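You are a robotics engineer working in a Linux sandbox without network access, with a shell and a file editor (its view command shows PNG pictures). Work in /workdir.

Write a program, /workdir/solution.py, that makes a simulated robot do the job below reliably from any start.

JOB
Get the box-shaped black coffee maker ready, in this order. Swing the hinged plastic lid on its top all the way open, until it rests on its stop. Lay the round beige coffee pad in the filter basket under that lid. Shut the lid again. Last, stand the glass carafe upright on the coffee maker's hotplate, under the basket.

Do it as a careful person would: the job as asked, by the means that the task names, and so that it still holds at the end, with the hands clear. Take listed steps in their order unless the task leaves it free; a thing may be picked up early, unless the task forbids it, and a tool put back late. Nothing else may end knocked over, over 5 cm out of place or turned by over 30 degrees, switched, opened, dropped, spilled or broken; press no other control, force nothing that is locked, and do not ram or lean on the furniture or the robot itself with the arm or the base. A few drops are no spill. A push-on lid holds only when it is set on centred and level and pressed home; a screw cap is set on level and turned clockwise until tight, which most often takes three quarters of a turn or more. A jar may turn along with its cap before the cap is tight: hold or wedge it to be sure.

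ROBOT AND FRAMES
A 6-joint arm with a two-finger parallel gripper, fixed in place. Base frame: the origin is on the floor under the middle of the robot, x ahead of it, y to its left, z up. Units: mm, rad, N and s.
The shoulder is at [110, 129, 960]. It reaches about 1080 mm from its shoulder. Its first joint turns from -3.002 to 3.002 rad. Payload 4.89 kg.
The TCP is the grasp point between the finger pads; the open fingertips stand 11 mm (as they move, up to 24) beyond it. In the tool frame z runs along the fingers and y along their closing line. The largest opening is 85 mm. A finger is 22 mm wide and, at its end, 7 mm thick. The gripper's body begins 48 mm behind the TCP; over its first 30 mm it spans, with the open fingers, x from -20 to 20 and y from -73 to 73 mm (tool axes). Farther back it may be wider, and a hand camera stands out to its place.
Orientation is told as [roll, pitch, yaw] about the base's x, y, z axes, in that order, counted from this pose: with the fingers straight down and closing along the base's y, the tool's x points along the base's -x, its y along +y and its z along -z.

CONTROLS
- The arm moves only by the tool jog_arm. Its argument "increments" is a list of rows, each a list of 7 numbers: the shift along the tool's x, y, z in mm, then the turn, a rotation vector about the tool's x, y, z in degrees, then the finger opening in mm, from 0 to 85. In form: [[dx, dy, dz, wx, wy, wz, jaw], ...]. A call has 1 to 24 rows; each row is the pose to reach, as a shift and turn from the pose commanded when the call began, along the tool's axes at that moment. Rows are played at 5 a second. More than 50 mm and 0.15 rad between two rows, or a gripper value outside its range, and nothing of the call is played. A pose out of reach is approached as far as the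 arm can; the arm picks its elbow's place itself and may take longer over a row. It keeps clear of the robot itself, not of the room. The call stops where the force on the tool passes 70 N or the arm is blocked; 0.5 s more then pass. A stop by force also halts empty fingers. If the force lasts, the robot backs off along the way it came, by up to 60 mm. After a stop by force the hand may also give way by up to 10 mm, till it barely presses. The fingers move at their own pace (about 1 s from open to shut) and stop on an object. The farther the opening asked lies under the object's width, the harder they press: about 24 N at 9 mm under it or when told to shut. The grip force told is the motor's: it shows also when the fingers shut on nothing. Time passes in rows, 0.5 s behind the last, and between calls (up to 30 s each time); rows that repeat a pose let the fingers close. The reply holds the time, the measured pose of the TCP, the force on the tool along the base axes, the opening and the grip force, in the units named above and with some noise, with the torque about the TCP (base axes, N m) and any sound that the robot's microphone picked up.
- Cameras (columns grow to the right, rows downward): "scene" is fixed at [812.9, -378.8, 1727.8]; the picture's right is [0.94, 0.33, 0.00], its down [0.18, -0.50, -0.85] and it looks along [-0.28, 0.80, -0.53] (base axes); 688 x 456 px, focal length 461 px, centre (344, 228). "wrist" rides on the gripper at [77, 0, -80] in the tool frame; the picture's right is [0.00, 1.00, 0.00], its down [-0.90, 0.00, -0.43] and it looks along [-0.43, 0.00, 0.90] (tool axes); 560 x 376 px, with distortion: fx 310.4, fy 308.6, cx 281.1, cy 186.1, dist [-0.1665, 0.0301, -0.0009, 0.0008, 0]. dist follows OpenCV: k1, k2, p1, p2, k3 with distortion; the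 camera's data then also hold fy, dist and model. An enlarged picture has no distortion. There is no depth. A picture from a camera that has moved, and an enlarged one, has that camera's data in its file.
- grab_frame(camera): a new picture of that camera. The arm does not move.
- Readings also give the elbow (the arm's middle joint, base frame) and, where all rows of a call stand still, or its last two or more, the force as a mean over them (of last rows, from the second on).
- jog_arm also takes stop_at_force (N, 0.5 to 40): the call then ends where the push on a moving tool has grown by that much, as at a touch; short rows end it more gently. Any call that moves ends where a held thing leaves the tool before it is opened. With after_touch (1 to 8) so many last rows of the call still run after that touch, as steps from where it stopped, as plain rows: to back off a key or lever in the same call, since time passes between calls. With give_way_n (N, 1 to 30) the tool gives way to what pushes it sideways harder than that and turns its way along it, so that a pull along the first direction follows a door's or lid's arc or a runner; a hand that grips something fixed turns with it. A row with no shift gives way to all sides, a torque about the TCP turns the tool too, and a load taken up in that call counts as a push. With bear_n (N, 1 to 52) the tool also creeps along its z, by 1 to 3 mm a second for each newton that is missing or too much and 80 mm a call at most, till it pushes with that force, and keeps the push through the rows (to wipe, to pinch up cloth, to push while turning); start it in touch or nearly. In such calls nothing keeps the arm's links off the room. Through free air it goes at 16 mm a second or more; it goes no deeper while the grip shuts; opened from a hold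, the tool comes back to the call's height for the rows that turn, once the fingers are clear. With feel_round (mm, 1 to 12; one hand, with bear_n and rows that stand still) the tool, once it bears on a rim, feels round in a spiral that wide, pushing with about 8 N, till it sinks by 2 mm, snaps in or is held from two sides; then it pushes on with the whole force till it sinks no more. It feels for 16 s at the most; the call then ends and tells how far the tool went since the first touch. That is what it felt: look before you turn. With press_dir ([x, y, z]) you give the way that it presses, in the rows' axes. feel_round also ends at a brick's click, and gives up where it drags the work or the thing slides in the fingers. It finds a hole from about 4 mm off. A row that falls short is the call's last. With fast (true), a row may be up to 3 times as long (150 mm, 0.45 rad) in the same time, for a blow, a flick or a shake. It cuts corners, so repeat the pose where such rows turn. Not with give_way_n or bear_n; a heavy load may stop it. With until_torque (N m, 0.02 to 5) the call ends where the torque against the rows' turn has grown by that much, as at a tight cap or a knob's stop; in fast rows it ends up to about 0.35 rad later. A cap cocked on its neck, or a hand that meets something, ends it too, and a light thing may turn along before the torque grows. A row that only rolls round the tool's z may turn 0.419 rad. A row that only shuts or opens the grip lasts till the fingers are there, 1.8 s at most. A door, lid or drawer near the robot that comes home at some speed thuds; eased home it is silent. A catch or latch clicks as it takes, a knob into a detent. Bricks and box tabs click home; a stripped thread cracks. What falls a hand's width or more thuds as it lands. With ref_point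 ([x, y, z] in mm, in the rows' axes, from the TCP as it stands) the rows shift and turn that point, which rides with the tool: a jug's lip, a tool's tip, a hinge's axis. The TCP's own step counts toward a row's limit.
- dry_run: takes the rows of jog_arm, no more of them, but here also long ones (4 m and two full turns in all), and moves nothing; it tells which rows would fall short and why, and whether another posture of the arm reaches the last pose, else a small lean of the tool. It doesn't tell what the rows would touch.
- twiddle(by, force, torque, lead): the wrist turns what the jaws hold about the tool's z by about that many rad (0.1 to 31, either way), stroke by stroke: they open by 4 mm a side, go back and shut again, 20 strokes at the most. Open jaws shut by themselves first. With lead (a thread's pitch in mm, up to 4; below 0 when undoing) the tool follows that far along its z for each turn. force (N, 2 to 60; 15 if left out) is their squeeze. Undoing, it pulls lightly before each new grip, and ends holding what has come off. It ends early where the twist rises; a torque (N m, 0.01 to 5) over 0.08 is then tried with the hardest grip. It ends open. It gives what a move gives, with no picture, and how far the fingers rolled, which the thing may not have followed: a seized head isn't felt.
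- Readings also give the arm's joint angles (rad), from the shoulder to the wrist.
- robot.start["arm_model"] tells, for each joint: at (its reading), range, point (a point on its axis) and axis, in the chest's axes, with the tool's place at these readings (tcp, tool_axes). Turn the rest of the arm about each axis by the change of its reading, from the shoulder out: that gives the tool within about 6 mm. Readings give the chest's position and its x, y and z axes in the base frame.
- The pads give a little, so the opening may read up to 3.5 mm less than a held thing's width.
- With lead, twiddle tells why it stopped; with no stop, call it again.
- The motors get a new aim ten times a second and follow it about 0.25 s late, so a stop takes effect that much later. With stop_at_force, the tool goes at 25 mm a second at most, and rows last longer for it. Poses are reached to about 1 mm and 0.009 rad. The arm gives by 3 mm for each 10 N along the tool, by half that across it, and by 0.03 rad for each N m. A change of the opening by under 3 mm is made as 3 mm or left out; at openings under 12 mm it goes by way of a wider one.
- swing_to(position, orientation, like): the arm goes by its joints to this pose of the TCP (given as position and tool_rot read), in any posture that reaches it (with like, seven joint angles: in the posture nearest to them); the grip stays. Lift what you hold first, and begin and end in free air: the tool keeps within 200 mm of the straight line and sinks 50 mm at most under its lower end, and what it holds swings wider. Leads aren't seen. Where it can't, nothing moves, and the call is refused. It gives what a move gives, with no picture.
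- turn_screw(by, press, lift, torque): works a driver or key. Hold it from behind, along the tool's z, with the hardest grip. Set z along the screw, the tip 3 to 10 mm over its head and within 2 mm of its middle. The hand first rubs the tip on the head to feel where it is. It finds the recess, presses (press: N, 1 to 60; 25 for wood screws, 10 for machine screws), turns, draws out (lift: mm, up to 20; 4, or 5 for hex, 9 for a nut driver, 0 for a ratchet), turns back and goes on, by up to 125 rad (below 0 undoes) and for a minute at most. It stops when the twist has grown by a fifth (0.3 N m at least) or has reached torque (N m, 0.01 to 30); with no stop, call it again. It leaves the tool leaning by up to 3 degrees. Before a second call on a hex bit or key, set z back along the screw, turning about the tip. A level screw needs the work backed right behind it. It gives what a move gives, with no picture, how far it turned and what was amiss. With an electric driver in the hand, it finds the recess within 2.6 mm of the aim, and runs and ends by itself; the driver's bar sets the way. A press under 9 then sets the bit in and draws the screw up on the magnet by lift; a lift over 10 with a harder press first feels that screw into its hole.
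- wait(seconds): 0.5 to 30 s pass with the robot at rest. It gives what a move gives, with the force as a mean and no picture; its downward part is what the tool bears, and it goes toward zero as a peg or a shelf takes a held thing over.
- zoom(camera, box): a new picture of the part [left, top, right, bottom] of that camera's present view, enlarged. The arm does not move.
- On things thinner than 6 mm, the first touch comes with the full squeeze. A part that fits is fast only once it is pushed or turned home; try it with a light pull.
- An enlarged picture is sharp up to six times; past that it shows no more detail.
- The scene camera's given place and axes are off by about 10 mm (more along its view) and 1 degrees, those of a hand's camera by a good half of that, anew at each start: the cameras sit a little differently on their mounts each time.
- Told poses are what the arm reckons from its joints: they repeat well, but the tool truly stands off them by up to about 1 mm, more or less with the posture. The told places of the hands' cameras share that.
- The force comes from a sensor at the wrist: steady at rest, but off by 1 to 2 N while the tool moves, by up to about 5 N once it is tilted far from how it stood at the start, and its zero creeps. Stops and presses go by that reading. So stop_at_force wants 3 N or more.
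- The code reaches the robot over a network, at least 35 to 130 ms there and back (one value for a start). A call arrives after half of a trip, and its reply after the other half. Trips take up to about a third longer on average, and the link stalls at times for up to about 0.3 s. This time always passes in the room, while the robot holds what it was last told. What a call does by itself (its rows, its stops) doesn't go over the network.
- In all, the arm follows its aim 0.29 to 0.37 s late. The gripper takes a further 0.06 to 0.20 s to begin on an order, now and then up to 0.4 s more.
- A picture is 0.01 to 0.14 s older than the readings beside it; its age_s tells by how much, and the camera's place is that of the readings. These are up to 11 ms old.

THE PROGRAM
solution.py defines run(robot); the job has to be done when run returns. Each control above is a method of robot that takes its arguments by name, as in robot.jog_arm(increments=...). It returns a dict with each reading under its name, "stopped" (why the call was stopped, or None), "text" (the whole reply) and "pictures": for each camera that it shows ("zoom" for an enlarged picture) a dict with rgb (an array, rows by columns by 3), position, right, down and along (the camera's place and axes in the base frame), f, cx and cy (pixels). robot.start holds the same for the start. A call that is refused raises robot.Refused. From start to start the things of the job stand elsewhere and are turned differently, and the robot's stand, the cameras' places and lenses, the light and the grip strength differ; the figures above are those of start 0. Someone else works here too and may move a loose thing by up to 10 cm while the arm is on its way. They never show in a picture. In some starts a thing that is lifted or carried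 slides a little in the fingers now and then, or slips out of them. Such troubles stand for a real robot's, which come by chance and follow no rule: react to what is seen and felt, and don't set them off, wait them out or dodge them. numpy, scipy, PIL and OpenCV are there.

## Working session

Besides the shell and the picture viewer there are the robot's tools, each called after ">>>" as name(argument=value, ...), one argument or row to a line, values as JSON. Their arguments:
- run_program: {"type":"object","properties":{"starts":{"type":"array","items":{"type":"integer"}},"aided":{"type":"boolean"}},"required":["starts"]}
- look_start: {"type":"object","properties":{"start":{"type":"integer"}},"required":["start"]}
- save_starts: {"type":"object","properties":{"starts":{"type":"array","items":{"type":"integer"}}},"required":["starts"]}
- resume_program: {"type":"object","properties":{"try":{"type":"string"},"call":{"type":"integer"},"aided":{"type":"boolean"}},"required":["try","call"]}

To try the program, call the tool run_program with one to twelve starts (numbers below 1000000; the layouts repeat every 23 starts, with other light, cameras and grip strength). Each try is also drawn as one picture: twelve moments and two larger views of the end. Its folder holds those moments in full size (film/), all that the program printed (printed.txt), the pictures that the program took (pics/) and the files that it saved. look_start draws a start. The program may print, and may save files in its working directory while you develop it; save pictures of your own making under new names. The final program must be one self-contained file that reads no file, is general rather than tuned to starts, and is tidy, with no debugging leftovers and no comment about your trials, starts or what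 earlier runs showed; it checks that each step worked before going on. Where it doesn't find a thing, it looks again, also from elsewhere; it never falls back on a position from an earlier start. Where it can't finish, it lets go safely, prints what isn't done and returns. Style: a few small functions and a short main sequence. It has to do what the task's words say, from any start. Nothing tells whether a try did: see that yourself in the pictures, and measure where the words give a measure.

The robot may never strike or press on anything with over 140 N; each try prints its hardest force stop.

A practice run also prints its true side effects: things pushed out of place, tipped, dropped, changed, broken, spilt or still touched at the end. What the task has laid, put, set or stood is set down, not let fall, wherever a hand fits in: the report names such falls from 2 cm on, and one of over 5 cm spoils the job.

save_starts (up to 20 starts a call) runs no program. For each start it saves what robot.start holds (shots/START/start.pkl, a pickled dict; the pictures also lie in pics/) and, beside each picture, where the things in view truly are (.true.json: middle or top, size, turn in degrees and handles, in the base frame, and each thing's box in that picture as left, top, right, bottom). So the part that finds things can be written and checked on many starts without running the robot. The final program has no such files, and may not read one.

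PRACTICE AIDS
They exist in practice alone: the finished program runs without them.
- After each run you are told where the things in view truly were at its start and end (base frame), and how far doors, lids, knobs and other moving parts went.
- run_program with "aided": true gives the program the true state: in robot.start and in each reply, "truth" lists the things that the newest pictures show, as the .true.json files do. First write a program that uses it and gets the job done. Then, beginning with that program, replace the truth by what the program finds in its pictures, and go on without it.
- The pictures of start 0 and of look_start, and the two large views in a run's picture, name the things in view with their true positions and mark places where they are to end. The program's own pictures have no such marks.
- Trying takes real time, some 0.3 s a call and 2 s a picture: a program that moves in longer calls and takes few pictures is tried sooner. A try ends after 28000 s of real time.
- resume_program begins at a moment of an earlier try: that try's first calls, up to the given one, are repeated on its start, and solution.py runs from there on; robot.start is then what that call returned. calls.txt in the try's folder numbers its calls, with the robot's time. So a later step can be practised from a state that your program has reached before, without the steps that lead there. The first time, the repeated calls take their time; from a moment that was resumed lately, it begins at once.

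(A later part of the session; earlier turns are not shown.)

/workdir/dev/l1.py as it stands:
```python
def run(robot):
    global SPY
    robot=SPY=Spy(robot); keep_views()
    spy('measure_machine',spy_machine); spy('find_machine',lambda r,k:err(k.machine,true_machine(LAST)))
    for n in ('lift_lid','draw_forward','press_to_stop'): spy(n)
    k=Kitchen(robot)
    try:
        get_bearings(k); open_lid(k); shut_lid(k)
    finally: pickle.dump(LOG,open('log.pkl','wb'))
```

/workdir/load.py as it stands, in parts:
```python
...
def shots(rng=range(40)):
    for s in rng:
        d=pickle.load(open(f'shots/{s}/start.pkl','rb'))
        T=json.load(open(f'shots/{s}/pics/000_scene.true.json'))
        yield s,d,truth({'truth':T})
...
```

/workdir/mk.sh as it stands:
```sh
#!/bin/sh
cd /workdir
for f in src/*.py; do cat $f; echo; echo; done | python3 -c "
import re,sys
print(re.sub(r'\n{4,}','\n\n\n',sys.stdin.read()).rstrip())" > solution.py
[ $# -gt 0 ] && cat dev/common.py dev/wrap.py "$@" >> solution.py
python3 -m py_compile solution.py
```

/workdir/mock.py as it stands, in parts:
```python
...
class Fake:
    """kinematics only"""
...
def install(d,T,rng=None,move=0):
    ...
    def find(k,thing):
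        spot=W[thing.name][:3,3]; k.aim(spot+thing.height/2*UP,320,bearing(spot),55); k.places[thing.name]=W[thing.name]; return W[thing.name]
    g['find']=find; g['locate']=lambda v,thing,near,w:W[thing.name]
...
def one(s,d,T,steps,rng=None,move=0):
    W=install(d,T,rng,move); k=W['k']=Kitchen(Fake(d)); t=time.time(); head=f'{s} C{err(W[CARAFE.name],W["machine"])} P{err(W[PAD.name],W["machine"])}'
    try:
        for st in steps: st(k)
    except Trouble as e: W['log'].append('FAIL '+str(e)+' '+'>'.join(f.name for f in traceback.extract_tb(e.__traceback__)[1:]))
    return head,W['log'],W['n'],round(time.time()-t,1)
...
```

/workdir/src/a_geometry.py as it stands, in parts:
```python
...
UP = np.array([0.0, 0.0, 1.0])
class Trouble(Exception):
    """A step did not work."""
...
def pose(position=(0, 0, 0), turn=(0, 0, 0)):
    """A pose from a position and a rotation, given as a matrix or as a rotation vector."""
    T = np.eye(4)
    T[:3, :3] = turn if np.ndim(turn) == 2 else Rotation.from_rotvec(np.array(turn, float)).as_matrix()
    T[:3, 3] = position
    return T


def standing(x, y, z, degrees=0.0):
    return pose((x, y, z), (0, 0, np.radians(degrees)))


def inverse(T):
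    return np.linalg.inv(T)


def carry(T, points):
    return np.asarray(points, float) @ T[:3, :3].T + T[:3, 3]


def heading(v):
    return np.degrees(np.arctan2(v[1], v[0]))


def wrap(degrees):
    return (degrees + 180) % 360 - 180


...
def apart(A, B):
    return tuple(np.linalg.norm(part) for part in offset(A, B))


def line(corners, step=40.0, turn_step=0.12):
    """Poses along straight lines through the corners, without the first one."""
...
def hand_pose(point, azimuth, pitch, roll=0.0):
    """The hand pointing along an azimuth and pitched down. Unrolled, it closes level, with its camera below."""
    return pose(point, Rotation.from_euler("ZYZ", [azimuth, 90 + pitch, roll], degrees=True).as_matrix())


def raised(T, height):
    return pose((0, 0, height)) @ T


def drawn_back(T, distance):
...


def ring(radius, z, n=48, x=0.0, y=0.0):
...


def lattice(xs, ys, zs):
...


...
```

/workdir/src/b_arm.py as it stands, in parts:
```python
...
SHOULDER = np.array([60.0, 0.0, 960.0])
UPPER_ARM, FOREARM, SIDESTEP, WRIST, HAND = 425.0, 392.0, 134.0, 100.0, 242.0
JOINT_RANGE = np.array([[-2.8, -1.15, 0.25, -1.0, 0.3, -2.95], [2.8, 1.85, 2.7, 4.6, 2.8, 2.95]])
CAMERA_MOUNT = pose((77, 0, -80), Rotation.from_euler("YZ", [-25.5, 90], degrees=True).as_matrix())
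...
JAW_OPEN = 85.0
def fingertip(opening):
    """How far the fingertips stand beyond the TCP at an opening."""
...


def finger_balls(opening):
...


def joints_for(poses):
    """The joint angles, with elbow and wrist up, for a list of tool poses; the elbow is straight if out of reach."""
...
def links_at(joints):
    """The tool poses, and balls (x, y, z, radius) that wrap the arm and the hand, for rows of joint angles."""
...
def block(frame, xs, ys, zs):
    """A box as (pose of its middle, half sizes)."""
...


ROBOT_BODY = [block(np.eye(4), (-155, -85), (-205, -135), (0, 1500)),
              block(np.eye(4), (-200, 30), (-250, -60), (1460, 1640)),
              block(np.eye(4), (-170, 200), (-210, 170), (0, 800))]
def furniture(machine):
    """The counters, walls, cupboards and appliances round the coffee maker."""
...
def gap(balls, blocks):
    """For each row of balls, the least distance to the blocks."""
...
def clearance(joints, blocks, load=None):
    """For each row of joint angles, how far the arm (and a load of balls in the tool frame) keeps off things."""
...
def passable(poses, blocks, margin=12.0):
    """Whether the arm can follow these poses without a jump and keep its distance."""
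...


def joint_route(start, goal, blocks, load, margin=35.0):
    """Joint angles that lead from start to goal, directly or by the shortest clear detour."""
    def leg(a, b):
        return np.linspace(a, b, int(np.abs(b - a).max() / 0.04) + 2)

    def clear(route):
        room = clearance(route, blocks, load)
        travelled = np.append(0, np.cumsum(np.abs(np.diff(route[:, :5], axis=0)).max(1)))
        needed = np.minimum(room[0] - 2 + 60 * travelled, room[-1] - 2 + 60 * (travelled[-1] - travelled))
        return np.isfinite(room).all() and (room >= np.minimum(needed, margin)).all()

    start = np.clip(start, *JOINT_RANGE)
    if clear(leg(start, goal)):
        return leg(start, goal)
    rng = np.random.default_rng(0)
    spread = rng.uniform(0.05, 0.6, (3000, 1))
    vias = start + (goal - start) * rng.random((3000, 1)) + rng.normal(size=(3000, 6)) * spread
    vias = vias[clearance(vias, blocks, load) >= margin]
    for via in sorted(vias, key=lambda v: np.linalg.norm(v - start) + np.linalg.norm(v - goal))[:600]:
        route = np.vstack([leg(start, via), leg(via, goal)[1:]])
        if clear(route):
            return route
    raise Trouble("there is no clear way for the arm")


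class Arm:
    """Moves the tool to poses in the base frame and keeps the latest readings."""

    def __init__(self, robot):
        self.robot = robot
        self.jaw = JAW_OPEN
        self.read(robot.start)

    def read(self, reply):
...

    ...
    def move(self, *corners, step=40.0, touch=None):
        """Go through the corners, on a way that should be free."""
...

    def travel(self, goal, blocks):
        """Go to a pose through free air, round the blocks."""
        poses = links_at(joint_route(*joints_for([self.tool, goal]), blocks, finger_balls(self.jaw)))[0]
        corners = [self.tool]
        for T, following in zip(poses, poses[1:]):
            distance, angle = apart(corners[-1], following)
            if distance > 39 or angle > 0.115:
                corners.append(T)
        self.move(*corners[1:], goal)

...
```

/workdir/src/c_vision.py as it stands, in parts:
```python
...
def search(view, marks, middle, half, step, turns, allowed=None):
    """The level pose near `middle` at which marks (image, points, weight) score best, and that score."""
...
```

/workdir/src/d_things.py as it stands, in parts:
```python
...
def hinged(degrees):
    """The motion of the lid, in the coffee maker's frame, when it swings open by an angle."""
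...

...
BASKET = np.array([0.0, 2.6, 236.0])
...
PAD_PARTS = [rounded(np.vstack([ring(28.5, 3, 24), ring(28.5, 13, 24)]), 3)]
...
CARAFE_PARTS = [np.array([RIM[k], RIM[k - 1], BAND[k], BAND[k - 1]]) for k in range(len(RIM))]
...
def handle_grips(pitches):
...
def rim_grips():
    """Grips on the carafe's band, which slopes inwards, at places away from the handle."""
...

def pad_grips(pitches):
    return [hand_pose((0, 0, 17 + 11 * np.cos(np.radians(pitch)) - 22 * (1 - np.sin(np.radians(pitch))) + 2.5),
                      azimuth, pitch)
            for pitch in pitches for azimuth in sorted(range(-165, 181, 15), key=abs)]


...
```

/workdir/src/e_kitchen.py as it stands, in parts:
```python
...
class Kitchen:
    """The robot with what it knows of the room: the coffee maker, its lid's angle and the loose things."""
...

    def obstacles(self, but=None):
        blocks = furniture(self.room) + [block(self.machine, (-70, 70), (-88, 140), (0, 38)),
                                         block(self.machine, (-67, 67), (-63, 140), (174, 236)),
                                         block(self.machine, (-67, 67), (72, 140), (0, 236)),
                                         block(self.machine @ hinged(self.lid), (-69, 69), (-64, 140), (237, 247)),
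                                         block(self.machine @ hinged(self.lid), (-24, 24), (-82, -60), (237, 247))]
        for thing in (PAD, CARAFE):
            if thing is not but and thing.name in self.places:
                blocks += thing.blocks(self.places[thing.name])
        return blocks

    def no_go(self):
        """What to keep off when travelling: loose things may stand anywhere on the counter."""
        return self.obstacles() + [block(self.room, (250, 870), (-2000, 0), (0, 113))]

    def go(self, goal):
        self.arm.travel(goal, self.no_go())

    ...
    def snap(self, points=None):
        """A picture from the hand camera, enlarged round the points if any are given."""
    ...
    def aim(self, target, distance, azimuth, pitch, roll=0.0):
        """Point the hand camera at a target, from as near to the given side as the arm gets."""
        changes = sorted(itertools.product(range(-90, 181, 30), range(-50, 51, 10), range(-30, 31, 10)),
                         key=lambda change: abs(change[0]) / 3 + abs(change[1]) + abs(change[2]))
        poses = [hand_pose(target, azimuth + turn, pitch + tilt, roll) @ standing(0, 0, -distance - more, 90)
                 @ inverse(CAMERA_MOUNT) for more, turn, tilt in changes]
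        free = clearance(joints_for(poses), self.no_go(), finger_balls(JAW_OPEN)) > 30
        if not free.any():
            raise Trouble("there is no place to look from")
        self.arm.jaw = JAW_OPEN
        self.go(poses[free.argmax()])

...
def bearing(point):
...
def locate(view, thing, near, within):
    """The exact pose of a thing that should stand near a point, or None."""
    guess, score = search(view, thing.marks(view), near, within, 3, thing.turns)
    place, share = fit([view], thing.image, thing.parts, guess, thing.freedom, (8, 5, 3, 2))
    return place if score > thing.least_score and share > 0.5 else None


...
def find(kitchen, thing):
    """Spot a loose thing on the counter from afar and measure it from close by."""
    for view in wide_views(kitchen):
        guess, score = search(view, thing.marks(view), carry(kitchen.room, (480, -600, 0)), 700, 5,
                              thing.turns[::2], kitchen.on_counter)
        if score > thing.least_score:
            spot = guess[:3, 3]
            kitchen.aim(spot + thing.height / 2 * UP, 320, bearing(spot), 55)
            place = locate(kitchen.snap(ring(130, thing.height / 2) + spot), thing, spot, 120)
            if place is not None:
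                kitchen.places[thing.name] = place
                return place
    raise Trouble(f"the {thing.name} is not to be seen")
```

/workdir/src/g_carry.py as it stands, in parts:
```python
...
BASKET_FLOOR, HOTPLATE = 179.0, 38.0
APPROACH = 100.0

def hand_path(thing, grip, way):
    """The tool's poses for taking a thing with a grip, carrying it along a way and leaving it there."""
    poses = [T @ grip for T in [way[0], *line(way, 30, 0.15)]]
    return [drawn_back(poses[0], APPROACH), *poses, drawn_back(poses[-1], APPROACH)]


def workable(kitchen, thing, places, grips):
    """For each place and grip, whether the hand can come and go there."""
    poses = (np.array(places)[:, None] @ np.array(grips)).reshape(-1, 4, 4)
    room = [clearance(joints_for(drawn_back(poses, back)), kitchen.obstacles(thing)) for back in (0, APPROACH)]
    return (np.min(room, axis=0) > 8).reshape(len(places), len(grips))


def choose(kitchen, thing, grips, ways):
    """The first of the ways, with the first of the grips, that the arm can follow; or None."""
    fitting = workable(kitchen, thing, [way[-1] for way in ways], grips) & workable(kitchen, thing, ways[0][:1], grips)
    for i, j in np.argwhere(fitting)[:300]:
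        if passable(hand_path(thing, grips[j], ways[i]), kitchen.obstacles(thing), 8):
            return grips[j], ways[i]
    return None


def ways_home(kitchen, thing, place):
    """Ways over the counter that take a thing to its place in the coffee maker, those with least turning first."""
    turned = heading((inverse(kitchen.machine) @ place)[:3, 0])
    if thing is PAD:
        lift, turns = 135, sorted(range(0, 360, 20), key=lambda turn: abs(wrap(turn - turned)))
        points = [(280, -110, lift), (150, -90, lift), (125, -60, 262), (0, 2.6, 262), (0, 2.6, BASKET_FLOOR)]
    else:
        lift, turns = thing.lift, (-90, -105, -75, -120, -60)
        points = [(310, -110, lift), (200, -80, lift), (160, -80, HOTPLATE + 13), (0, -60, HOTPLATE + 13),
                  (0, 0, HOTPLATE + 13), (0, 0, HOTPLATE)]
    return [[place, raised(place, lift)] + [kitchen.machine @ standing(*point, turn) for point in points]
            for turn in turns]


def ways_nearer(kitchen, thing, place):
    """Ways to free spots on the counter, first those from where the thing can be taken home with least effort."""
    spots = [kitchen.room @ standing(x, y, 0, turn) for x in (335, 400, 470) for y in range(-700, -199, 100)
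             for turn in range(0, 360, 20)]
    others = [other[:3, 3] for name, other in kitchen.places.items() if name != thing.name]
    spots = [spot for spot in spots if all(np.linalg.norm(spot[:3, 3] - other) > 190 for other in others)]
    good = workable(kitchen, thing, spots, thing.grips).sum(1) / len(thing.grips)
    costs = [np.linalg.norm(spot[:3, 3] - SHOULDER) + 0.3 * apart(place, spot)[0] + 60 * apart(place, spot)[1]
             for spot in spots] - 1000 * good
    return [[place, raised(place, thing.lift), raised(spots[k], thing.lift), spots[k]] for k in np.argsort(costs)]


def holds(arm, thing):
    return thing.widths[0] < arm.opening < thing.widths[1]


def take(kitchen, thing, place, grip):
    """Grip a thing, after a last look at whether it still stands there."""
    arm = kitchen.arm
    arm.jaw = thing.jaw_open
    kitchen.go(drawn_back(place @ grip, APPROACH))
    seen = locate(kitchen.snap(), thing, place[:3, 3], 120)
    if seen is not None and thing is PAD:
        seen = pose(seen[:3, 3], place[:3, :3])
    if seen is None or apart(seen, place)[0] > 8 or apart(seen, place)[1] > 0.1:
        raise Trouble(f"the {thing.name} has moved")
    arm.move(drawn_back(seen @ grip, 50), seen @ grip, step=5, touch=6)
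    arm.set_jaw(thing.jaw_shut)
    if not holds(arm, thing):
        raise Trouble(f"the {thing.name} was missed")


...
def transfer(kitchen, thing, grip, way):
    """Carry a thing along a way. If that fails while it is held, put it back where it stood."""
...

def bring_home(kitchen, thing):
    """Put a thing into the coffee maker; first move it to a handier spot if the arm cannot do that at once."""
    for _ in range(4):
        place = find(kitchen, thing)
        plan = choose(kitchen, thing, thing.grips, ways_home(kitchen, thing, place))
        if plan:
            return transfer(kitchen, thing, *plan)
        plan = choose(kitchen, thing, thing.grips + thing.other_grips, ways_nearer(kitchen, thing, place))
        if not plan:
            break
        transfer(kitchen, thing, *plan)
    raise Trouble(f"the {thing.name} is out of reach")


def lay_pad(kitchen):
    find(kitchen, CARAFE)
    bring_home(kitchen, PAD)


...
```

```bash
cd /workdir; sed -i 's/(-155, -85), (-205, -135), (0, 1500)/(-135, -105), (-185, -155), (0, 1500)/; s/(-200, 30), (-250, -60), (1460, 1640)/(-175, 5), (-225, -85), (1485, 1615)/; s/blocks, load, margin=35.0/blocks, load, margin=30.0/' src/b_arm.py; time python3 mock.py
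```

```text
0 C(542,-315,-160) P(319,-233,0) pad:p90>(335,-500,0) pad:p90>(335,-500,0) pad:p90>(335,-500,0) pad:p90>(335,-500,0) FAIL the coffee pad is out of reach lay_pad>bring_home 568 16.5
1 C(627,-543,-19) P(343,-209,0) pad:p90>(335,-500,0) pad:p90>(335,-500,0) pad:p90>(335,-500,0) pad:p90>(335,-500,0) FAIL the coffee pad is out of reach lay_pad>bring_home 585 19.6
2 C(645,-537,-179) P(339,-225,90) pad:p90>(335,-300,100) pad:p90>(335,-300,100) pad:p90>(335,-300,100) pad:p90>(335,-300,100) FAIL the coffee pad is out of reach lay_pad>bring_home 679 20.7
3 C(483,-669,61) P(445,-214,45) pad:p70>(335,-300,40) pad:p90>(335,-300,40) pad:p90>(335,-300,40) pad:p90>(335,-300,40) FAIL the coffee pad is out of reach lay_pad>bring_home 557 12.4
4 C(543,-357,-107) P(380,-202,0) pad:p80>(335,-400,0) pad:p90>(335,-400,0) pad:p90>(335,-400,0) pad:p90>(335,-400,0) FAIL the coffee pad is out of reach lay_pad>bring_home 550 14.5
5 C(538,-828,129) P(304,-226,45) pad:p90>(335,-300,40) pad:p90>(335,-300,40) pad:p90>(335,-300,40) pad:p90>(335,-300,40) FAIL the coffee pad is out of reach lay_pad>bring_home 574 18.9
6 C(513,-380,30) P(332,-443,0) pad:p90>(335,-500,-20) pad:p90>(335,-500,-20) pad:p90>(335,-500,-20) pad:p90>(335,-500,-20) FAIL the coffee pad is out of reach lay_pad>bring_home 564 12.3
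7 C(463,-498,-85) P(323,-297,0) pad:p90>(335,-300,0) pad:p90>(335,-300,0) pad:p90>(335,-300,0) pad:p90>(335,-300,0) FAIL the coffee pad is out of reach lay_pad>bring_home 557 11.6
8 C(552,-529,-112) P(524,-259,0) pad:p70>(335,-500,0) pad:p90>(335,-500,0) pad:p90>(335,-500,0) pad:p90>(335,-500,0) FAIL the coffee pad is out of reach lay_pad>bring_home 571 14.3
9 C(384,-248,164) P(321,-392,45) pad:p90>(335,-500,20) pad:p90>(335,-500,20) pad:p90>(335,-500,20) pad:p90>(335,-500,20) FAIL the coffee pad is out of reach lay_pad>bring_home 579 10.7
10 C(544,-552,-128) P(360,-353,0) pad:p90>(335,-400,0) pad:p90>(335,-400,0) pad:p90>(335,-400,0) pad:p90>(335,-400,0) FAIL the coffee pad is out of reach lay_pad>bring_home 557 14.2
11 C(495,-606,160) P(400,-246,0) pad:p90>(335,-400,0) pad:p90>(335,-400,0) pad:p90>(335,-400,0) pad:p90>(335,-400,0) FAIL the coffee pad is out of reach lay_pad>bring_home 564 12.3
12 C(404,-358,-30) P(348,-192,45) pad:p50>(335,-600,40) pad:p90>(335,-600,40) pad:p90>(335,-600,40) pad:p90>(335,-600,40) FAIL the coffee pad is out of reach lay_pad>bring_home 585 8.0
13 C(567,-413,-154) P(314,-478,90) FAIL there is no clear way for the arm open_lid>measure_machine>aim>go>travel>joint_route 282 2.2
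14 C(637,-277,-100) P(431,-317,0) pad:p90>(335,-400,0) pad:p90>(335,-400,0) pad:p90>(335,-400,0) pad:p90>(335,-400,0) FAIL the coffee pad is out of reach lay_pad>bring_home 571 19.0
15 C(446,-692,55) P(616,-336,45) near1 pad:p90>(335,-500,40) pad:p90>(335,-500,40) pad:p90>(335,-500,40) pad:p90>(335,-500,40) FAIL the coffee pad is out of reach lay_pad>bring_home 569 14.8
16 C(384,-288,-103) P(541,-201,0) FAIL the coffee pad is out of reach lay_pad>bring_home 368 3.4
17 C(630,-493,163) P(555,-276,45) pad:p80>(335,-300,60) pad:p90>(335,-300,60) pad:p90>(335,-300,60) pad:p90>(335,-300,60) FAIL the coffee pad is out of reach lay_pad>bring_home 649 24.4
18 C(551,-364,-91) P(313,-316,0) pad:p90>(335,-400,0) pad:p90>(335,-400,0) pad:p90>(335,-400,0) pad:p90>(335,-400,0) FAIL the coffee pad is out of reach lay_pad>bring_home 557 16.0
19 C(394,-383,81) P(334,-186,0) pad:p50>(335,-600,0) pad:p90>(335,-600,0) pad:p90>(335,-600,0) pad:p90>(335,-600,0) FAIL the coffee pad is out of reach lay_pad>bring_home 569 10.3
20 C(530,-538,95) P(584,-271,0) pad:p50>(335,-600,0) pad:p90>(335,-600,0) pad:p90>(335,-600,0) pad:p90>(335,-600,0) FAIL the coffee pad is out of reach lay_pad>bring_home 566 12.7
21 C(356,-463,24) P(385,-305,0) pad:p90>(335,-200,20) pad:p90>(335,-200,20) pad:p90>(335,-200,20) pad:p90>(335,-200,20) FAIL the coffee pad is out of reach lay_pad>bring_home 568 8.7
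22 C(503,-498,-27) P(622,-319,45) pad:p90>(335,-400,40) pad:p90>(335,-400,40) pad:p90>(335,-400,40) pad:p90>(335,-400,40) FAIL the coffee pad is out of reach lay_pad>bring_home 559 13.8
real	5m11.675s
user	4m59.028s
sys	0m12.592s
```

```bash
cd /workdir; python3 - <<'EOF'
s=open('src/d_things.py').read()
a=s.index('def pad_grips'); 
s=s[:a]+'''def pad_grips(pitches, rolls=(0,)):
    """Grips across the pad with the fingertips just off the counter."""
    def height(pitch):
        return 1 + fingertip(63) * np.sin(np.radians(pitch)) + 11 * np.cos(np.radians(pitch))

    return [hand_pose((0, 0, height(pitch)), azimuth, pitch, roll)
            for pitch in pitches for roll in rolls for azimuth in sorted(range(-165, 181, 15), key=abs)]


PAD = SimpleNamespace(
    name="coffee pad", marks=pad_marks, least_score=0.45, turns=[0], image=not_beige, parts=PAD_PARTS,
    freedom=(15, 15, 0, 0, 0, 0), height=16, radius=32, blocks=lambda T: [block(T, (-32, 32), (-32, 32), (0, 16))],
    grips=pad_grips((90, 80)), other_grips=pad_grips((70, 60, 50), (0, 180)),
    jaws=(84, 55, 70), widths=(58, 68), lifts=(25, 135))
CARAFE = SimpleNamespace(
    name="carafe", marks=carafe_marks, least_score=0.3, turns=range(0, 360, 6), image=graininess, parts=CARAFE_PARTS,
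    freedom=(15, 15, 0, 0, 0, 0.2), height=113, radius=56, blocks=carafe_blocks,
    grips=handle_grips((30, 36, 25)), other_grips=rim_grips(),
    jaws=(36, 0, 36), widths=(3, 17), lifts=(25,))
'''
open('src/d_things.py','w').write(s)
s=open('src/e_kitchen.py').read()
a=s.index('    def obstacles'); b=s.index('    def no_go')
s=s[:a]+'''    def loose(self, but=None):
        return [part for thing in (PAD, CARAFE) if thing is not but and thing.name in self.places
                for part in thing.blocks(self.places[thing.name])]

    def obstacles(self, but=None):
        lid = self.machine @ hinged(self.lid)
        return furniture(self.room) + self.loose(but) + [
            block(self.machine, (-70, 70), (-88, 140), (0, 38)), block(self.machine, (-67, 67), (72, 140), (0, 236)),
            block(self.machine, (-62, 62), (-60, 72), (174, 218)),
            block(lid, (-69, 69), (-64, 140), (237, 247)), block(lid, (-24, 24), (-82, -60), (237, 247))]

'''+s[b:]
open('src/e_kitchen.py','w').write(s)
s=open('src/g_carry.py').read()
a=s.index('def hand_path'); b=s.index('def workable')
s=s[:a]+'''def manageable(kitchen, thing, grip, way):
    """Whether the arm can take a thing with a grip, carry it along a way and leave it there."""
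    places = np.array([way[0], *line(way, 30, 0.15)])
    balls = np.array([[[*T[:3, 3] + thing.height / 2 * UP, thing.radius]] for T in places])
    poses = [drawn_back(way[0] @ grip, APPROACH), *(places @ grip), drawn_back(way[-1] @ grip, APPROACH)]
    return gap(balls, kitchen.loose(thing))[3:].min() > 10 and passable(poses, kitchen.obstacles(thing), 8)


'''+s[b:]
s=s.replace('''    for i, j in np.argwhere(fitting)[:300]:
        if passable(hand_path(thing, grips[j], ways[i]), kitchen.obstacles(thing), 8):
            return grips[j], ways[i]
    return None''','''    for way, row in zip(ways, fitting):
        for k in np.flatnonzero(row)[:6]:
            if manageable(kitchen, thing, grips[k], way):
                return grips[k], way
    return None''')
a=s.index('def ways_home'); b=s.index('def ways_nearer')
s=s[:a]+'''def ways_home(kitchen, thing, place):
    """Ways over the counter that take a thing to its place in the coffee maker."""
    if thing is PAD:
        turned = heading((inverse(kitchen.machine) @ place)[:3, 0])
        turns = sorted(range(0, 360, 20), key=lambda turn: abs(wrap(turn - turned)))
        last = [(150, -90, 135), (125, -60, 262), (0, BASKET[1], 262), (0, BASKET[1], BASKET_FLOOR)]
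    else:
        turns, hover = (-90, -105, -75, -120, -60), HOTPLATE + 13
        last = [(200, -90, 25), (160, -80, hover), (0, -60, hover), (0, 0, hover), (0, 0, HOTPLATE)]
    ways = []
    for lift, turn in itertools.product(thing.lifts, turns):
        corner = kitchen.room @ standing(300, -115, lift, turn)
        ways.append([place, raised(place, lift), corner] + [kitchen.machine @ standing(*at, turn) for at in last])
    return ways


'''+s[b:]
s=s.replace('''    return [[place, raised(place, thing.lift), raised(spots[k], thing.lift), spots[k]] for k in np.argsort(costs)]''','''    return [[place, raised(place, lift), raised(spots[k], lift), spots[k]]
            for k in np.argsort(costs) for lift in thing.lifts]''')
s=s.replace("arm.jaw = thing.jaw_open","arm.jaw = thing.jaws[0]").replace("thing.jaw_shut","thing.jaws[1]").replace("thing.jaw_open","thing.jaws[2]")
open('src/g_carry.py','w').write(s)
EOF
sed -i 's/thing.jaw_open/thing.jaws[2]/' mock.py; (python3 mock.py 'range(12)' > a.txt & python3 mock.py 'range(12,23)' > b.txt; wait); cat a.txt b.txt
```

```text
0 C(542,-315,-160) P(319,-233,0) pad:p90@0 afe:p30@-90 640 1.7
1 C(627,-543,-19) P(343,-209,0) pad:p90@0 afe:p44>(335,-500,-80) afe:p30@-90 740 5.9
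2 C(645,-537,-179) P(339,-225,90) pad:p90@80 afe:p30@-90 696 3.2
3 C(483,-669,61) P(445,-214,45) pad:p70>(335,-300,40) pad:p90@40 afe:p71>(335,-700,80) afe:p30@-105 774 15.3
4 C(543,-357,-107) P(380,-202,0) pad:p80@0 afe:p30@-90 629 1.6
5 C(538,-828,129) P(304,-226,45) pad:p90@40 afe:p30@-90 682 1.7
6 C(513,-380,30) P(332,-443,0) pad:p90@0 afe:p58>(335,-500,100) afe:p30@-90 731 6.0
7 C(463,-498,-85) P(323,-297,0) pad:p90@0 afe:p71>(335,-500,-80) afe:p30@-90 740 5.7
8 C(552,-529,-112) P(524,-259,0) pad:p70>(335,-500,0) pad:p90@0 afe:p30@-90 716 11.5
9 C(384,-248,164) P(321,-392,45) pad:p90>(335,-500,20) pad:p90>(335,-500,20) pad:p90>(335,-500,20) pad:p90>(335,-500,20) FAIL the coffee pad is out of reach lay_pad>bring_home 579 30.4
10 C(544,-552,-128) P(360,-353,0) pad:p90@0 afe:p30@-90 659 1.6
11 C(495,-606,160) P(400,-246,0) pad:p90@0 afe:p36@-90 649 1.7
12 C(404,-358,-30) P(348,-192,45) pad:p90@40 afe:p71>(335,-400,-100) afe:p30@-90 694 5.5
13 C(567,-413,-154) P(314,-478,90) FAIL there is no clear way for the arm open_lid>measure_machine>aim>go>travel>joint_route 282 2.4
14 C(637,-277,-100) P(431,-317,0) pad:p90@0 afe:p44>(335,-400,-100) afe:p30@-75 721 5.7
15 C(446,-692,55) P(616,-336,45) pad:p90@40 afe:p30>(335,-700,60) afe:p30>(335,-700,60) afe:p30>(335,-700,60) afe:p30>(335,-700,60) FAIL the carafe is out of reach stand_carafe>bring_home 913 22.3
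16 C(384,-288,-103) P(541,-201,0) FAIL the coffee pad is out of reach lay_pad>bring_home 368 10.1
17 C(630,-493,163) P(555,-276,45) pad:p80@40 afe:p30@-75 708 6.7
18 C(551,-364,-91) P(313,-316,0) pad:p90@0 afe:p58>(335,-500,-100) afe:p30@-90 708 5.4
19 C(394,-383,81) P(334,-186,0) pad:p90@0 afe:p71>(335,-400,100) afe:p30@-90 712 5.3
20 C(530,-538,95) P(584,-271,0) pad:p50>(335,-600,0) pad:p90@0 afe:p71>(335,-600,100) afe:p30@-90 782 14.2
21 C(356,-463,24) P(385,-305,0) pad:p90@0 afe:p71>(335,-500,100) afe:p30@-90 732 5.4
22 C(503,-498,-27) P(622,-319,45) pad:p90@40 afe:p71>(335,-600,-80) afe:p30>(335,-600,-80) afe:p30>(335,-600,-80) afe:p30>(335,-600,-80) FAIL the carafe is out of reach stand_carafe>bring_home 861 17.0
```

```bash
cd /workdir; cat > t.py <<'EOF'
exec(open('mock.py').read().split("if __name__")[0])
JR=joint_route
def joint_route(a,b,blocks,load):
    try: return JR(a,b,blocks,load)
    except Trouble:
        q=np.linspace(a,b,16); print(np.degrees(a),np.degrees(b)); print(clearance(q,blocks,load).round())
        T,balls=links_at(q[[0,4,8,-1]]); print(np.array([gap(balls,[bl]) for bl in blocks+ROBOT_BODY]).T.round()); raise
for s,d,T in shots([13]):
    h,l,n,t=one(s,d,T,(get_bearings,open_lid)); print(h,*l,n,t)
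for s,d,T in shots([22,15]):
    W=install(d,T); k=W['k']=Kitchen(Fake(d)); k.room=W['machine']; k.machine=k.room@pose((0,-28,0))
    for spot in ((335,-600,0,-80),(335,-300,0,-100),(400,-400,0,180)):
      for way in ways_home(k,CARAFE,k.room@standing(*spot))[:5:3]:
        P=np.array([way[0],*line(way,60,.3)])@CARAFE.grips[0]; q=joints_for(P); print(s,spot,clearance(q,k.obstacles()).round()); 
    print(np.degrees(q[::3]))
EOF
python3 t.py
```

```text
[ -98.5   32.6   29.5   26.    53.5 -140.7] [-109.5  -45.4   94.2   58.9   51.6  -73.9]
[ 73.  69.  36.   9. -19. -35. -41. -35. -40. -55. -47. -38. -28.  -8.  23.  54.]
[[183. 347. 518. 645. 434. 267. 188. 475. 503. 220. 335. 432. 315. 401. 412. 234.  73. 101.  90.]
 [182. 456. 658. 655. 449. 351. 328. 598. 556. 220. 335. 459. 357. 392. 390. 349.  81. -19.  90.]
 [182. 541. 794. 648. 437. 438. 464. 709. 594. 220. 331. 456. 374. 392. 382. 445.  87. -40.  90.]
 [182. 529. 983. 605. 394. 556. 653. 840. 631. 222. 325. 434. 359. 364. 372. 525. 179.  54.  90.]]
13 C(567,-413,-154) P(314,-478,90) FAIL there is no clear way for the arm open_lid>measure_machine>aim>go>travel>joint_route>joint_route 282 2.3
22 (335, -600, 0, -80) [ 39.  55.  56.  64.  64.  64.  64.  64.  64.  64.  64.  64.  77.  90.  90.  90. -inf  57.  27.  30.]
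22 (335, -600, 0, -80) [ 39.  55.  58.  64.  64.  64.  64.  64.  65.  70.  77.  81. -inf  85.  73.  58.  48. -12. -12.]
22 (335, -300, 0, -100) [ 39.  64.  64.  64.  64.  64.  64.  77.  90.  90.  90. -inf  57.  27.  30.]
22 (335, -300, 0, -100) [ 39.  64.  64.  64.  68.  77.  81. -inf  85.  73.  58.  48. -12. -12.]
22 (400, -400, 0, 180) [-inf  79. -inf -inf -inf  66.  64.  64.  64.  77.  90.  90.  90. -inf  57.  27.  30.]
22 (400, -400, 0, 180) [-inf  79. -inf -inf -inf  90.  83.  77.  81. -inf  85.  73.  58.  48. -12. -12.]
[[-27.6  -3.1 156.  211.7 105.    8.9]
 [-27.6 -12.4 156.1 203.6  87.8  -1.3]
 [-25.9  -6.4 151.  200.6  63.6 -16.6]
 [-13.9 -12.1 155.1 199.6  65.3 -15.4]
 [ 22.1 -15.5 152.  196.2  96.1   3.6]
 [ 37.9   0.4 142.1 200.4 109.7  11.9]]
15 (335, -600, 0, -80) [39. 61. 64. 64. 64. 64. 64. 64. 64. 64. 64. 64. 77. 75. 72. 68. 65. 27. 30.]
15 (335, -600, 0, -80) [ 39.  61.  64.  64.  64.  64.  64.  64.  65.  70.  78.  90.  90.  80.  78.  60.  48. -12. -12.]
15 (335, -300, 0, -100) [39. 64. 64. 64. 64. 64. 64. 77. 75. 72. 68. 65. 27. 30.]
15 (335, -300, 0, -100) [ 39.  64.  64.  64.  68.  78.  90.  90.  80.  78.  60.  48. -12. -12.]
15 (400, -400, 0, 180) [58. 79. 77. 76. 74. 66. 64. 64. 64. 77. 75. 72. 68. 65. 27. 30.]
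15 (400, -400, 0, 180) [ 58.  79.  83.  84.  87.  90.  84.  78.  90.  90.  80.  78.  60.  48. -12. -12.]
[[ -7.5   6.9 143.8 204.6 121.8  21. ]
 [ -6.3   2.3 143.5 204.4 106.1   9.6]
 [ -7.7   7.  138.2 204.6  79.   -6.5]
 [  3.5   4.9 140.8 205.1  80.1  -5.8]
 [ 29.3   1.8 137.8 198.8 102.4   7.3]
 [ 39.7  12.6 127.3 197.5 111.2  12.9]]
```

```bash
cd /workdir; python3 - <<'EOF'
s=open('src/b_arm.py').read()
s=s.replace("[2.8, 1.85, 2.7, 4.6","[2.8, 1.85, 2.8, 4.6")
a=s.index('def joint_route'); b=s.index('class Arm')
s=s[:a]+'''def joint_route(start, goals, blocks, load, margin=30.0):
    """Joint angles that lead to the first goal that can be reached, directly or by the shortest clear detour."""
    def leg(a, b):
        return np.linspace(a, b, int(np.abs(b - a).max() / 0.04) + 2)

    def clear(route):
        room = clearance(route, blocks, load)
        travelled = np.append(0, np.cumsum(np.abs(np.diff(route[:, :5], axis=0)).max(1)))
        needed = np.minimum(room[0] - 2 + 60 * travelled, room[-1] - 2 + 60 * (travelled[-1] - travelled))
        return np.isfinite(room).all() and (room >= np.minimum(needed, margin)).all()

    start, rng = np.clip(start, *JOINT_RANGE), np.random.default_rng(0)
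    for goal in goals:
        if clear(leg(start, goal)):
            return leg(start, goal)
        scatter = rng.normal(size=(2000, 6)) * rng.uniform(0.05, 0.6, (2000, 1))
        vias = start + (goal - start) * rng.random((2000, 1)) + scatter
        vias = vias[clearance(vias, blocks, load) >= margin]
        for via in sorted(vias, key=lambda v: np.linalg.norm(v - start) + np.linalg.norm(v - goal))[::4]:
            route = np.vstack([leg(start, via), leg(via, goal)[1:]])
            if clear(route):
                return route
    raise Trouble("there is no clear way for the arm")


'''+s[b:]
s=s.replace('''    def travel(self, goal, blocks):
        """Go to a pose through free air, round the blocks."""
        poses = links_at(joint_route(*joints_for([self.tool, goal]), blocks, finger_balls(self.jaw)))[0]
''','''    def travel(self, goals, blocks):
        """Go through free air, round the blocks, to the first of the goals that can be reached."""
        poses = links_at(joint_route(joints_for(self.tool)[0], joints_for(goals), blocks, finger_balls(self.jaw)))[0]
''').replace("self.move(*corners[1:], goal)","self.move(*corners[1:], poses[-1])")
open('src/b_arm.py','w').write(s)

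s=open('src/e_kitchen.py').read()
s=s.replace('''    def go(self, goal):
        self.arm.travel(goal, self.no_go())''','''    def go(self, goals):
        self.arm.travel(goals, self.no_go())''')
s=s.replace('''        if not free.any():
            raise Trouble("there is no place to look from")
        self.arm.jaw = JAW_OPEN
        self.go(poses[free.argmax()])''','''        self.arm.jaw = JAW_OPEN
        self.go(np.array(poses)[free][:80:8])''')
open('src/e_kitchen.py','w').write(s)

s=open('src/d_things.py').read()
s=s.replace("lifts=(25, 135)","lifts=(25, 150)")
open('src/d_things.py','w').write(s)

s=open('src/g_carry.py').read()
a=s.index('def workable'); b=s.index('def ways_home')
s=s[:a]+'''def workable(kitchen, thing, place, grips):
    """Those of the grips with which the hand can come and go at a place."""
    poses = place @ np.reshape(grips, (-1, 4, 4))
    room = [clearance(joints_for(drawn_back(poses, back)), kitchen.obstacles(thing)) for back in (0, APPROACH)]
    return np.reshape(grips, (-1, 4, 4))[np.minimum(*room) > 8]


def choose(kitchen, thing, place, grips, ways):
    """The first of the ways from a place, with the first of the grips, that the arm can manage; or None."""
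    grips = workable(kitchen, thing, place, grips)
    for way in ways if len(grips) else []:
        for grip in workable(kitchen, thing, way[-1], grips)[:5]:
            if manageable(kitchen, thing, grip, way):
                return grip, way
    return None


def plan_home(kitchen, thing, place):
    return choose(kitchen, thing, place, thing.grips, ways_home(kitchen, thing, place))


'''+s[b:]
a=s.index('def ways_nearer'); b=s.index('def holds')
s=s[:a]+'''def ways_aside(kitchen, thing, place):
    """Ways to free spots on the counter; first to those from where the thing can be taken home."""
    others = [other[:3, 3] for name, other in kitchen.places.items() if name != thing.name]

    def room(spot):
        return min([np.linalg.norm(spot[:3, 3] - other) for other in others] + [300])

    def cost(spot):
        distance, angle = apart(place, spot)
        return np.linalg.norm(spot[:3, 3] - SHOULDER) + 0.2 * distance + 40 * angle - room(spot)

    spots = [kitchen.room @ standing(x, y, 0, turn)
             for x in (340, 440) for y in range(-700, -199, 100) for turn in thing.turns[::5]]
    spots = sorted((spot for spot in spots if room(spot) > 190 and max(apart(place, spot) * np.array((1, 100))) > 40),
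                   key=cost)
    for spot in itertools.chain((spot for spot in spots if plan_home(kitchen, thing, spot)), spots):
        for lift in thing.lifts:
            yield [place, raised(place, lift), raised(spot, lift), spot]


'''+s[b:]
a=s.index('def bring_home'); b=s.index('def lay_pad')
s=s[:a]+'''def move_aside(kitchen, thing, place):
    """Move a thing to a handier spot on the counter. Tells whether there was a way to."""
    plan = choose(kitchen, thing, place, thing.grips + thing.other_grips, ways_aside(kitchen, thing, place))
    if plan:
        transfer(kitchen, thing, *plan)
    return bool(plan)


def bring_home(kitchen, thing):
    """Put a thing into the coffee maker. If the arm cannot do so at once, move it, or what is in its way, first."""
    for _ in range(4):
        place = find(kitchen, thing)
        plan = plan_home(kitchen, thing, place)
        if plan:
            return transfer(kitchen, thing, *plan)
        if not move_aside(kitchen, thing, place):
            if thing is CARAFE or not move_aside(kitchen, CARAFE, find(kitchen, CARAFE)):
                break
            find(kitchen, CARAFE)
    raise Trouble(f"the {thing.name} is out of reach")


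'''+s[b:]
s=s.replace('''        turned = heading((inverse(kitchen.machine) @ place)[:3, 0])
''','''        turned = heading((inverse(kitchen.machine) @ place)[:3, 0])
''').replace("(150, -90, 135)","(150, -90, 150)")
open('src/g_carry.py','w').write(s)
EOF
(python3 mock.py 'range(12)' > a.txt & python3 mock.py 'range(12,23)' > b.txt; wait); cat a.txt b.txt
```

```text
0 C(542,-315,-160) P(319,-233,0) pad:p90@0 afe:p30@-90 653 1.3
1 C(627,-543,-19) P(343,-209,0) pad:p90@0 afe:p44>(340,-600,-90) afe:p30@-90 754 1.4
2 C(645,-537,-179) P(339,-225,90) pad:p90@80 afe:p30@-90 674 1.6
3 C(483,-669,61) P(445,-214,45) pad:p70>(340,-400,0) pad:p90@40 afe:p71>(340,-600,90) afe:p30@-105 776 1.5
4 C(543,-357,-107) P(380,-202,0) pad:p80@0 afe:p30@-90 628 1.2
5 C(538,-828,129) P(304,-226,45) pad:p90@40 afe:p30@-90 680 1.3
6 C(513,-380,30) P(332,-443,0) pad:p90@0 afe:p58>(340,-600,90) afe:p30@-105 743 1.5
7 C(463,-498,-85) P(323,-297,0) pad:p90@0 afe:p71>(340,-500,-90) afe:p30@-90 751 1.5
8 C(552,-529,-112) P(524,-259,0) pad:p70>(340,-300,0) pad:p90@0 afe:p30@-90 717 1.5
9 C(384,-248,164) P(321,-392,45) pad:p90@40 afe:p71>(340,-400,150) afe:p36@-90 714 1.6
10 C(544,-552,-128) P(360,-353,0) pad:p90@0 afe:p30@-90 664 1.3
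11 C(495,-606,160) P(400,-246,0) pad:p90@0 afe:p36@-90 656 1.4
12 C(404,-358,-30) P(348,-192,45) pad:p90@40 afe:p71>(340,-400,-90) afe:p30@-90 689 1.3
13 C(567,-413,-154) P(314,-478,90) pad:p90@80 afe:p36@-90 735 3.0
14 C(637,-277,-100) P(431,-317,0) pad:p90@0 afe:p44>(340,-500,-90) afe:p30@-75 738 1.4
15 C(446,-692,55) P(616,-336,45) near4 pad:p90@40 afe:p30>(340,-700,90) afe:p30@-105 783 2.5
16 C(384,-288,-103) P(541,-201,0) afe:p30>(340,-500,-90) pad:p60>(340,-200,0) pad:p90@0 afe:p30@-90 803 3.3
17 C(630,-493,163) P(555,-276,45) pad:p80@40 afe:p30@-75 718 2.7
18 C(551,-364,-91) P(313,-316,0) pad:p90@0 afe:p58>(340,-500,-90) afe:p30@-90 712 1.5
19 C(394,-383,81) P(334,-186,0) pad:p90@0 afe:p71>(340,-500,90) afe:p30@-105 724 1.5
20 C(530,-538,95) P(584,-271,0) pad:p50>(340,-300,0) pad:p90@0 afe:p71>(340,-600,90) afe:p30@-105 771 1.6
21 C(356,-463,24) P(385,-305,0) pad:p90@0 afe:p71>(340,-500,90) afe:p30@-105 738 1.4
22 C(503,-498,-27) P(622,-319,45) pad:p90@40 afe:p71>(340,-500,-60) afe:p30@-105 733 1.6
```

```bash
cd /workdir; python3 - <<'EOF'
s=open('src/e_kitchen.py').read()
s=s.replace('''    """The exact pose of a thing that should stand near a point, or None."""
    guess, score = search(view, thing.marks(view), near, within, 3, thing.turns)''','''    """The exact pose of a thing that should stand near a pose, or None."""
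    guess, score = search(view, thing.marks(view), near[:3, 3], within, 3, heading(near[:3, 0]) + thing.turns)''')
s=s.replace("thing, spot, 120)","thing, standing(*spot, bearing(spot)), 120)").replace('''            place = locate(kitchen.snap(ring(130, thing.height / 2) + spot), thing, standing(*spot, bearing(spot)), 120)''','''            view = kitchen.snap(ring(130, thing.height / 2) + spot)
            place = locate(view, thing, standing(*spot, bearing(spot)), 120)''')
open('src/e_kitchen.py','w').write(s)
s=open('src/d_things.py').read()
s=s.replace("turns=[0], image=not_beige, parts=PAD_PARTS,\n    freedom","turns=np.zeros(1), image=not_beige, parts=PAD_PARTS,\n    freedom").replace("turns=range(0, 360, 6), image=graininess, parts=CARAFE_PARTS,\n    freedom","turns=np.arange(0, 360, 6), image=graininess,\n    parts=CARAFE_PARTS, freedom")
open('src/d_things.py','w').write(s)
s=open('src/g_carry.py').read()
s=s.replace('''    spots = [kitchen.room @ standing(x, y, 0, turn)
             for x in (340, 440) for y in range(-700, -199, 100) for turn in thing.turns[::5]]''','''    points = carry(kitchen.room, lattice((340, 440), range(-700, -199, 100), (0,)))
    spots = [standing(*point, bearing(point) + turn) for point in points for turn in thing.turns[::5]]''')
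s=s.replace('''    seen = locate(kitchen.snap(), thing, place[:3, 3], 120)
    if seen is not None and thing is PAD:
        seen = pose(seen[:3, 3], place[:3, :3])
''','''    seen = locate(kitchen.snap(), thing, place, 120)
''')
open('src/g_carry.py','w').write(s)
s=open('mock.py').read()
s=s.replace("k.places[thing.name]=W[thing.name]; return","\n        if thing is PAD: W[thing.name]=standing(*spot,bearing(spot))\n        k.places[thing.name]=W[thing.name]; return")
open('mock.py','w').write(s)
EOF
./mk.sh dev/l1.py
```

```text
(no output)
```

>>> run_program(
  starts=[0,13],
  aided=true,
)

```text
start 0: the program ran to its end; ended at 135 s after 68 calls; force stops 0; side effects: none; picture: runs/018_start0/film.png
truly, at the start (base frame, mm): coffee maker lid middle [392.0, 668.0, 1152.0], turned to -0.0 degrees (shut 0.0, open 88.0); coffee pad middle [711.0, 399.0, 918.0], turned -24.0 degrees; coffee carafe middle [914.0, 310.0, 966.0], turned -160.0 degrees; coffee maker hotplate top [392.0, 632.0, 948.0], turned 0.0 degrees
truly, at the end (base frame, mm): coffee maker lid middle [392.0, 649.0, 1152.0], turned to -0.0 degrees (shut 0.0, open 88.0); coffee pad middle [711.0, 399.0, 918.0], turned -24.0 degrees; coffee carafe middle [914.0, 310.0, 966.0], turned -160.0 degrees; coffee maker hotplate top [392.0, 613.0, 947.0], turned -1.0 degrees; kettle lid middle [217.0, 619.0, 1130.0], turned to -0.0 degrees (shut 0.0, open 82.0); coffee maker power switch middle [426.0, 534.0, 926.0], turned to -0.0 degrees (shut 0.0, open 50.0); kettle middle [189.0, 623.0, 1029.0], turned 172.0 degrees; coffee maker middle [392.0, 650.0, 1030.0], turned -1.0 degrees; coffee tray middle [294.0, 631.0, 918.0], turned -1.0 degrees; kettle base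 middle [220.0, 619.0, 926.0], turned 172.0 degrees
truly, parts that move: coffee maker lid turns from 0 (shut) to 88 (open) degrees: -0 at the start, -0 to 87.9 on the way, -0 at the end; kettle lid turns from 0 (shut) to 82 (open) degrees: -0 at the start, -0 to -0 on the way, -0 at the end; coffee maker power switch turns from 0 (shut) to 50 (open) degrees: -0 at the start, -0 to -0 on the way, -0 at the end; toaster browning dial turns from 0 (shut) to 250 (open) degrees: 100 at the start, 100 to 100 on the way, 100 at the end; tea cupboard teaspoon drawer slides from 0 (shut) to 400 (open) mm: 0 at the start, 0 to 0 on the way, 0 at the end; hand soap dispenser pump slides from 0 (shut) to 15 (open) mm: -0 at the start, -0 to -0 on the way, -0 at the end
[3] find_machine [12. -8.  0.] -4.0
[22] measure_machine lid -0.1 in room [-13.3   8.   -0.2] 4.4 true lid {'moves': 'turns', 'axis': [-1.0, 0.0, 0.0], 'pivot': [392.0, 772.0, 1158.0], 'now': -0.0, 'shut_open': [0.0, 88.0]} err [-0.8  0.9 -0.2] 0.4
[27] lift_lid 
   [33] ["out of reach, approached as far as the arm can: row 1 (row 1: the arm can't take that pose from this posture; short by 0.0 mm and 0.052 rad)"] [0.812, 0.311, 0.0, 1.223, 1.552, 1.552, 0.824]
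[34] draw_forward 
[41] measure_machine lid 73.4 in room [ -0.5 -24.7  -0.4] -1.5 true lid {'moves': 'turns', 'axis': [-1.0, 0.03, 0.0], 'pivot': [395.0, 747.0, 1158.0], 'now': 74.1, 'shut_open': [0.0, 88.0]} err [-0.1  1.3 -0.4] -0.1
[48] press_to_stop 
[54] measure_machine lid 87.4 in room [  1.4 -18.6  -0.3] -0.1 true lid {'moves': 'turns', 'axis': [-1.0, 0.01, 0.0], 'pivot': [394.0, 753.0, 1158.0], 'now': 87.9, 'shut_open': [0.0, 88.0]} err [ 0.7  1.4 -0.3] 1.3
   [58] stop: stopped in row 12: the force on the tool changed by as much as was ask [1.7, -0.5, -2.9] 0.0
   [61] stop: stopped in row 14: the force on the tool changed by as much as was ask [2.1, -1.0, -2.1] 0.0
[68] measure_machine lid 0.0 in room [ -0.2 -18.9  -0.4] -0.6 true lid {'moves': 'turns', 'axis': [-1.0, 0.01, 0.0], 'pivot': [394.0, 753.0, 1158.0], 'now': -0.0, 'shut_open': [0.0, 88.0]} err [-0.8  1.  -0.4] 0.8

start 13: the program crashed; ended at 26 s after 15 calls; force stops 0; side effects: none; picture: runs/018_start13/film.png
truly, at the start (base frame, mm): coffee maker lid middle [618.0, -392.0, 1152.0], turned to -0.0 degrees (shut 0.0, open 88.0); coffee pad middle [104.0, -706.0, 918.0], turned 169.0 degrees; coffee carafe middle [160.0, -940.0, 966.0], turned 116.0 degrees; coffee maker hotplate top [582.0, -392.0, 948.0], turned -90.0 degrees; kettle lid middle [577.0, -219.0, 1130.0], turned to -0.0 degrees (shut 0.0, open 82.0)
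truly, at the end (base frame, mm): coffee maker lid middle [618.0, -392.0, 1152.0], turned to -0.0 degrees (shut 0.0, open 88.0); coffee pad middle [104.0, -706.0, 918.0], turned 169.0 degrees; coffee carafe middle [160.0, -940.0, 966.0], turned 116.0 degrees; coffee maker hotplate top [582.0, -392.0, 948.0], turned -90.0 degrees
truly, parts that move: coffee maker lid turns from 0 (shut) to 88 (open) degrees: -0 at the start, -0 to -0 on the way, -0 at the end; kettle lid turns from 0 (shut) to 82 (open) degrees: -0 at the start, -0 to -0 on the way, -0 at the end; coffee maker power switch turns from 0 (shut) to 50 (open) degrees: -0 at the start, -0 to -0 on the way, -0 at the end
[3] find_machine [ 8. -2.  0.] -22.0
   [13] ["out of reach, approached as far as the arm can: row 6 (row 6: the arm would meet the robot's body; short by 4.0 mm and 0.017 rad)"] [-1.962, 0.234, 0.0, 1.136, 1.251, 1.353, -0.236]
   [15] ["out of reach, approached as far as the arm can: row 1 (row 1: the arm would meet the robot's body; short by 5.0 mm and 0.052 rad)"] [-1.962, 0.236, 0.0, 1.141, 1.255, 1.351, -0.202]
Traceback (most recent call last):
  File "solution.py", line 1058, in run
    get_bearings(k); open_lid(k); shut_lid(k)
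    ~~~~~~~~~~~~^^^
  File "solution.py", line 737, in get_bearings
    calibrate_camera(kitchen)
    ~~~~~~~~~~~~~~~~^^^^^^^^^
  File "solution.py", line 707, in calibrate_camera
    kitchen.aim(target, distance, bearing(middle) + turn, pitch, roll)
    ~~~~~~~~~~~^^^^^^^^^^^^^^^^^^^^^^^^^^^^^^^^^^^^^^^^^^^^^^^^^^^^^^^
  File "solution.py", line 669, in aim
    self.go(np.array(poses)[free][:80:8])
    ~~~~~~~^^^^^^^^^^^^^^^^^^^^^^^^^^^^^^
  File "solution.py", line 644, in go
    self.arm.travel(goals, self.no_go())
    ~~~~~~~~~~~~~~~^^^^^^^^^^^^^^^^^^^^^
  File "solution.py", line 289, in travel
    self.move(*corners[1:], poses[-1])
    ~~~~~~~~~^^^^^^^^^^^^^^^^^^^^^^^^^
  File "solution.py", line 279, in move
    raise Trouble("the arm fell short")
<run_path>.Trouble: the arm fell short
```

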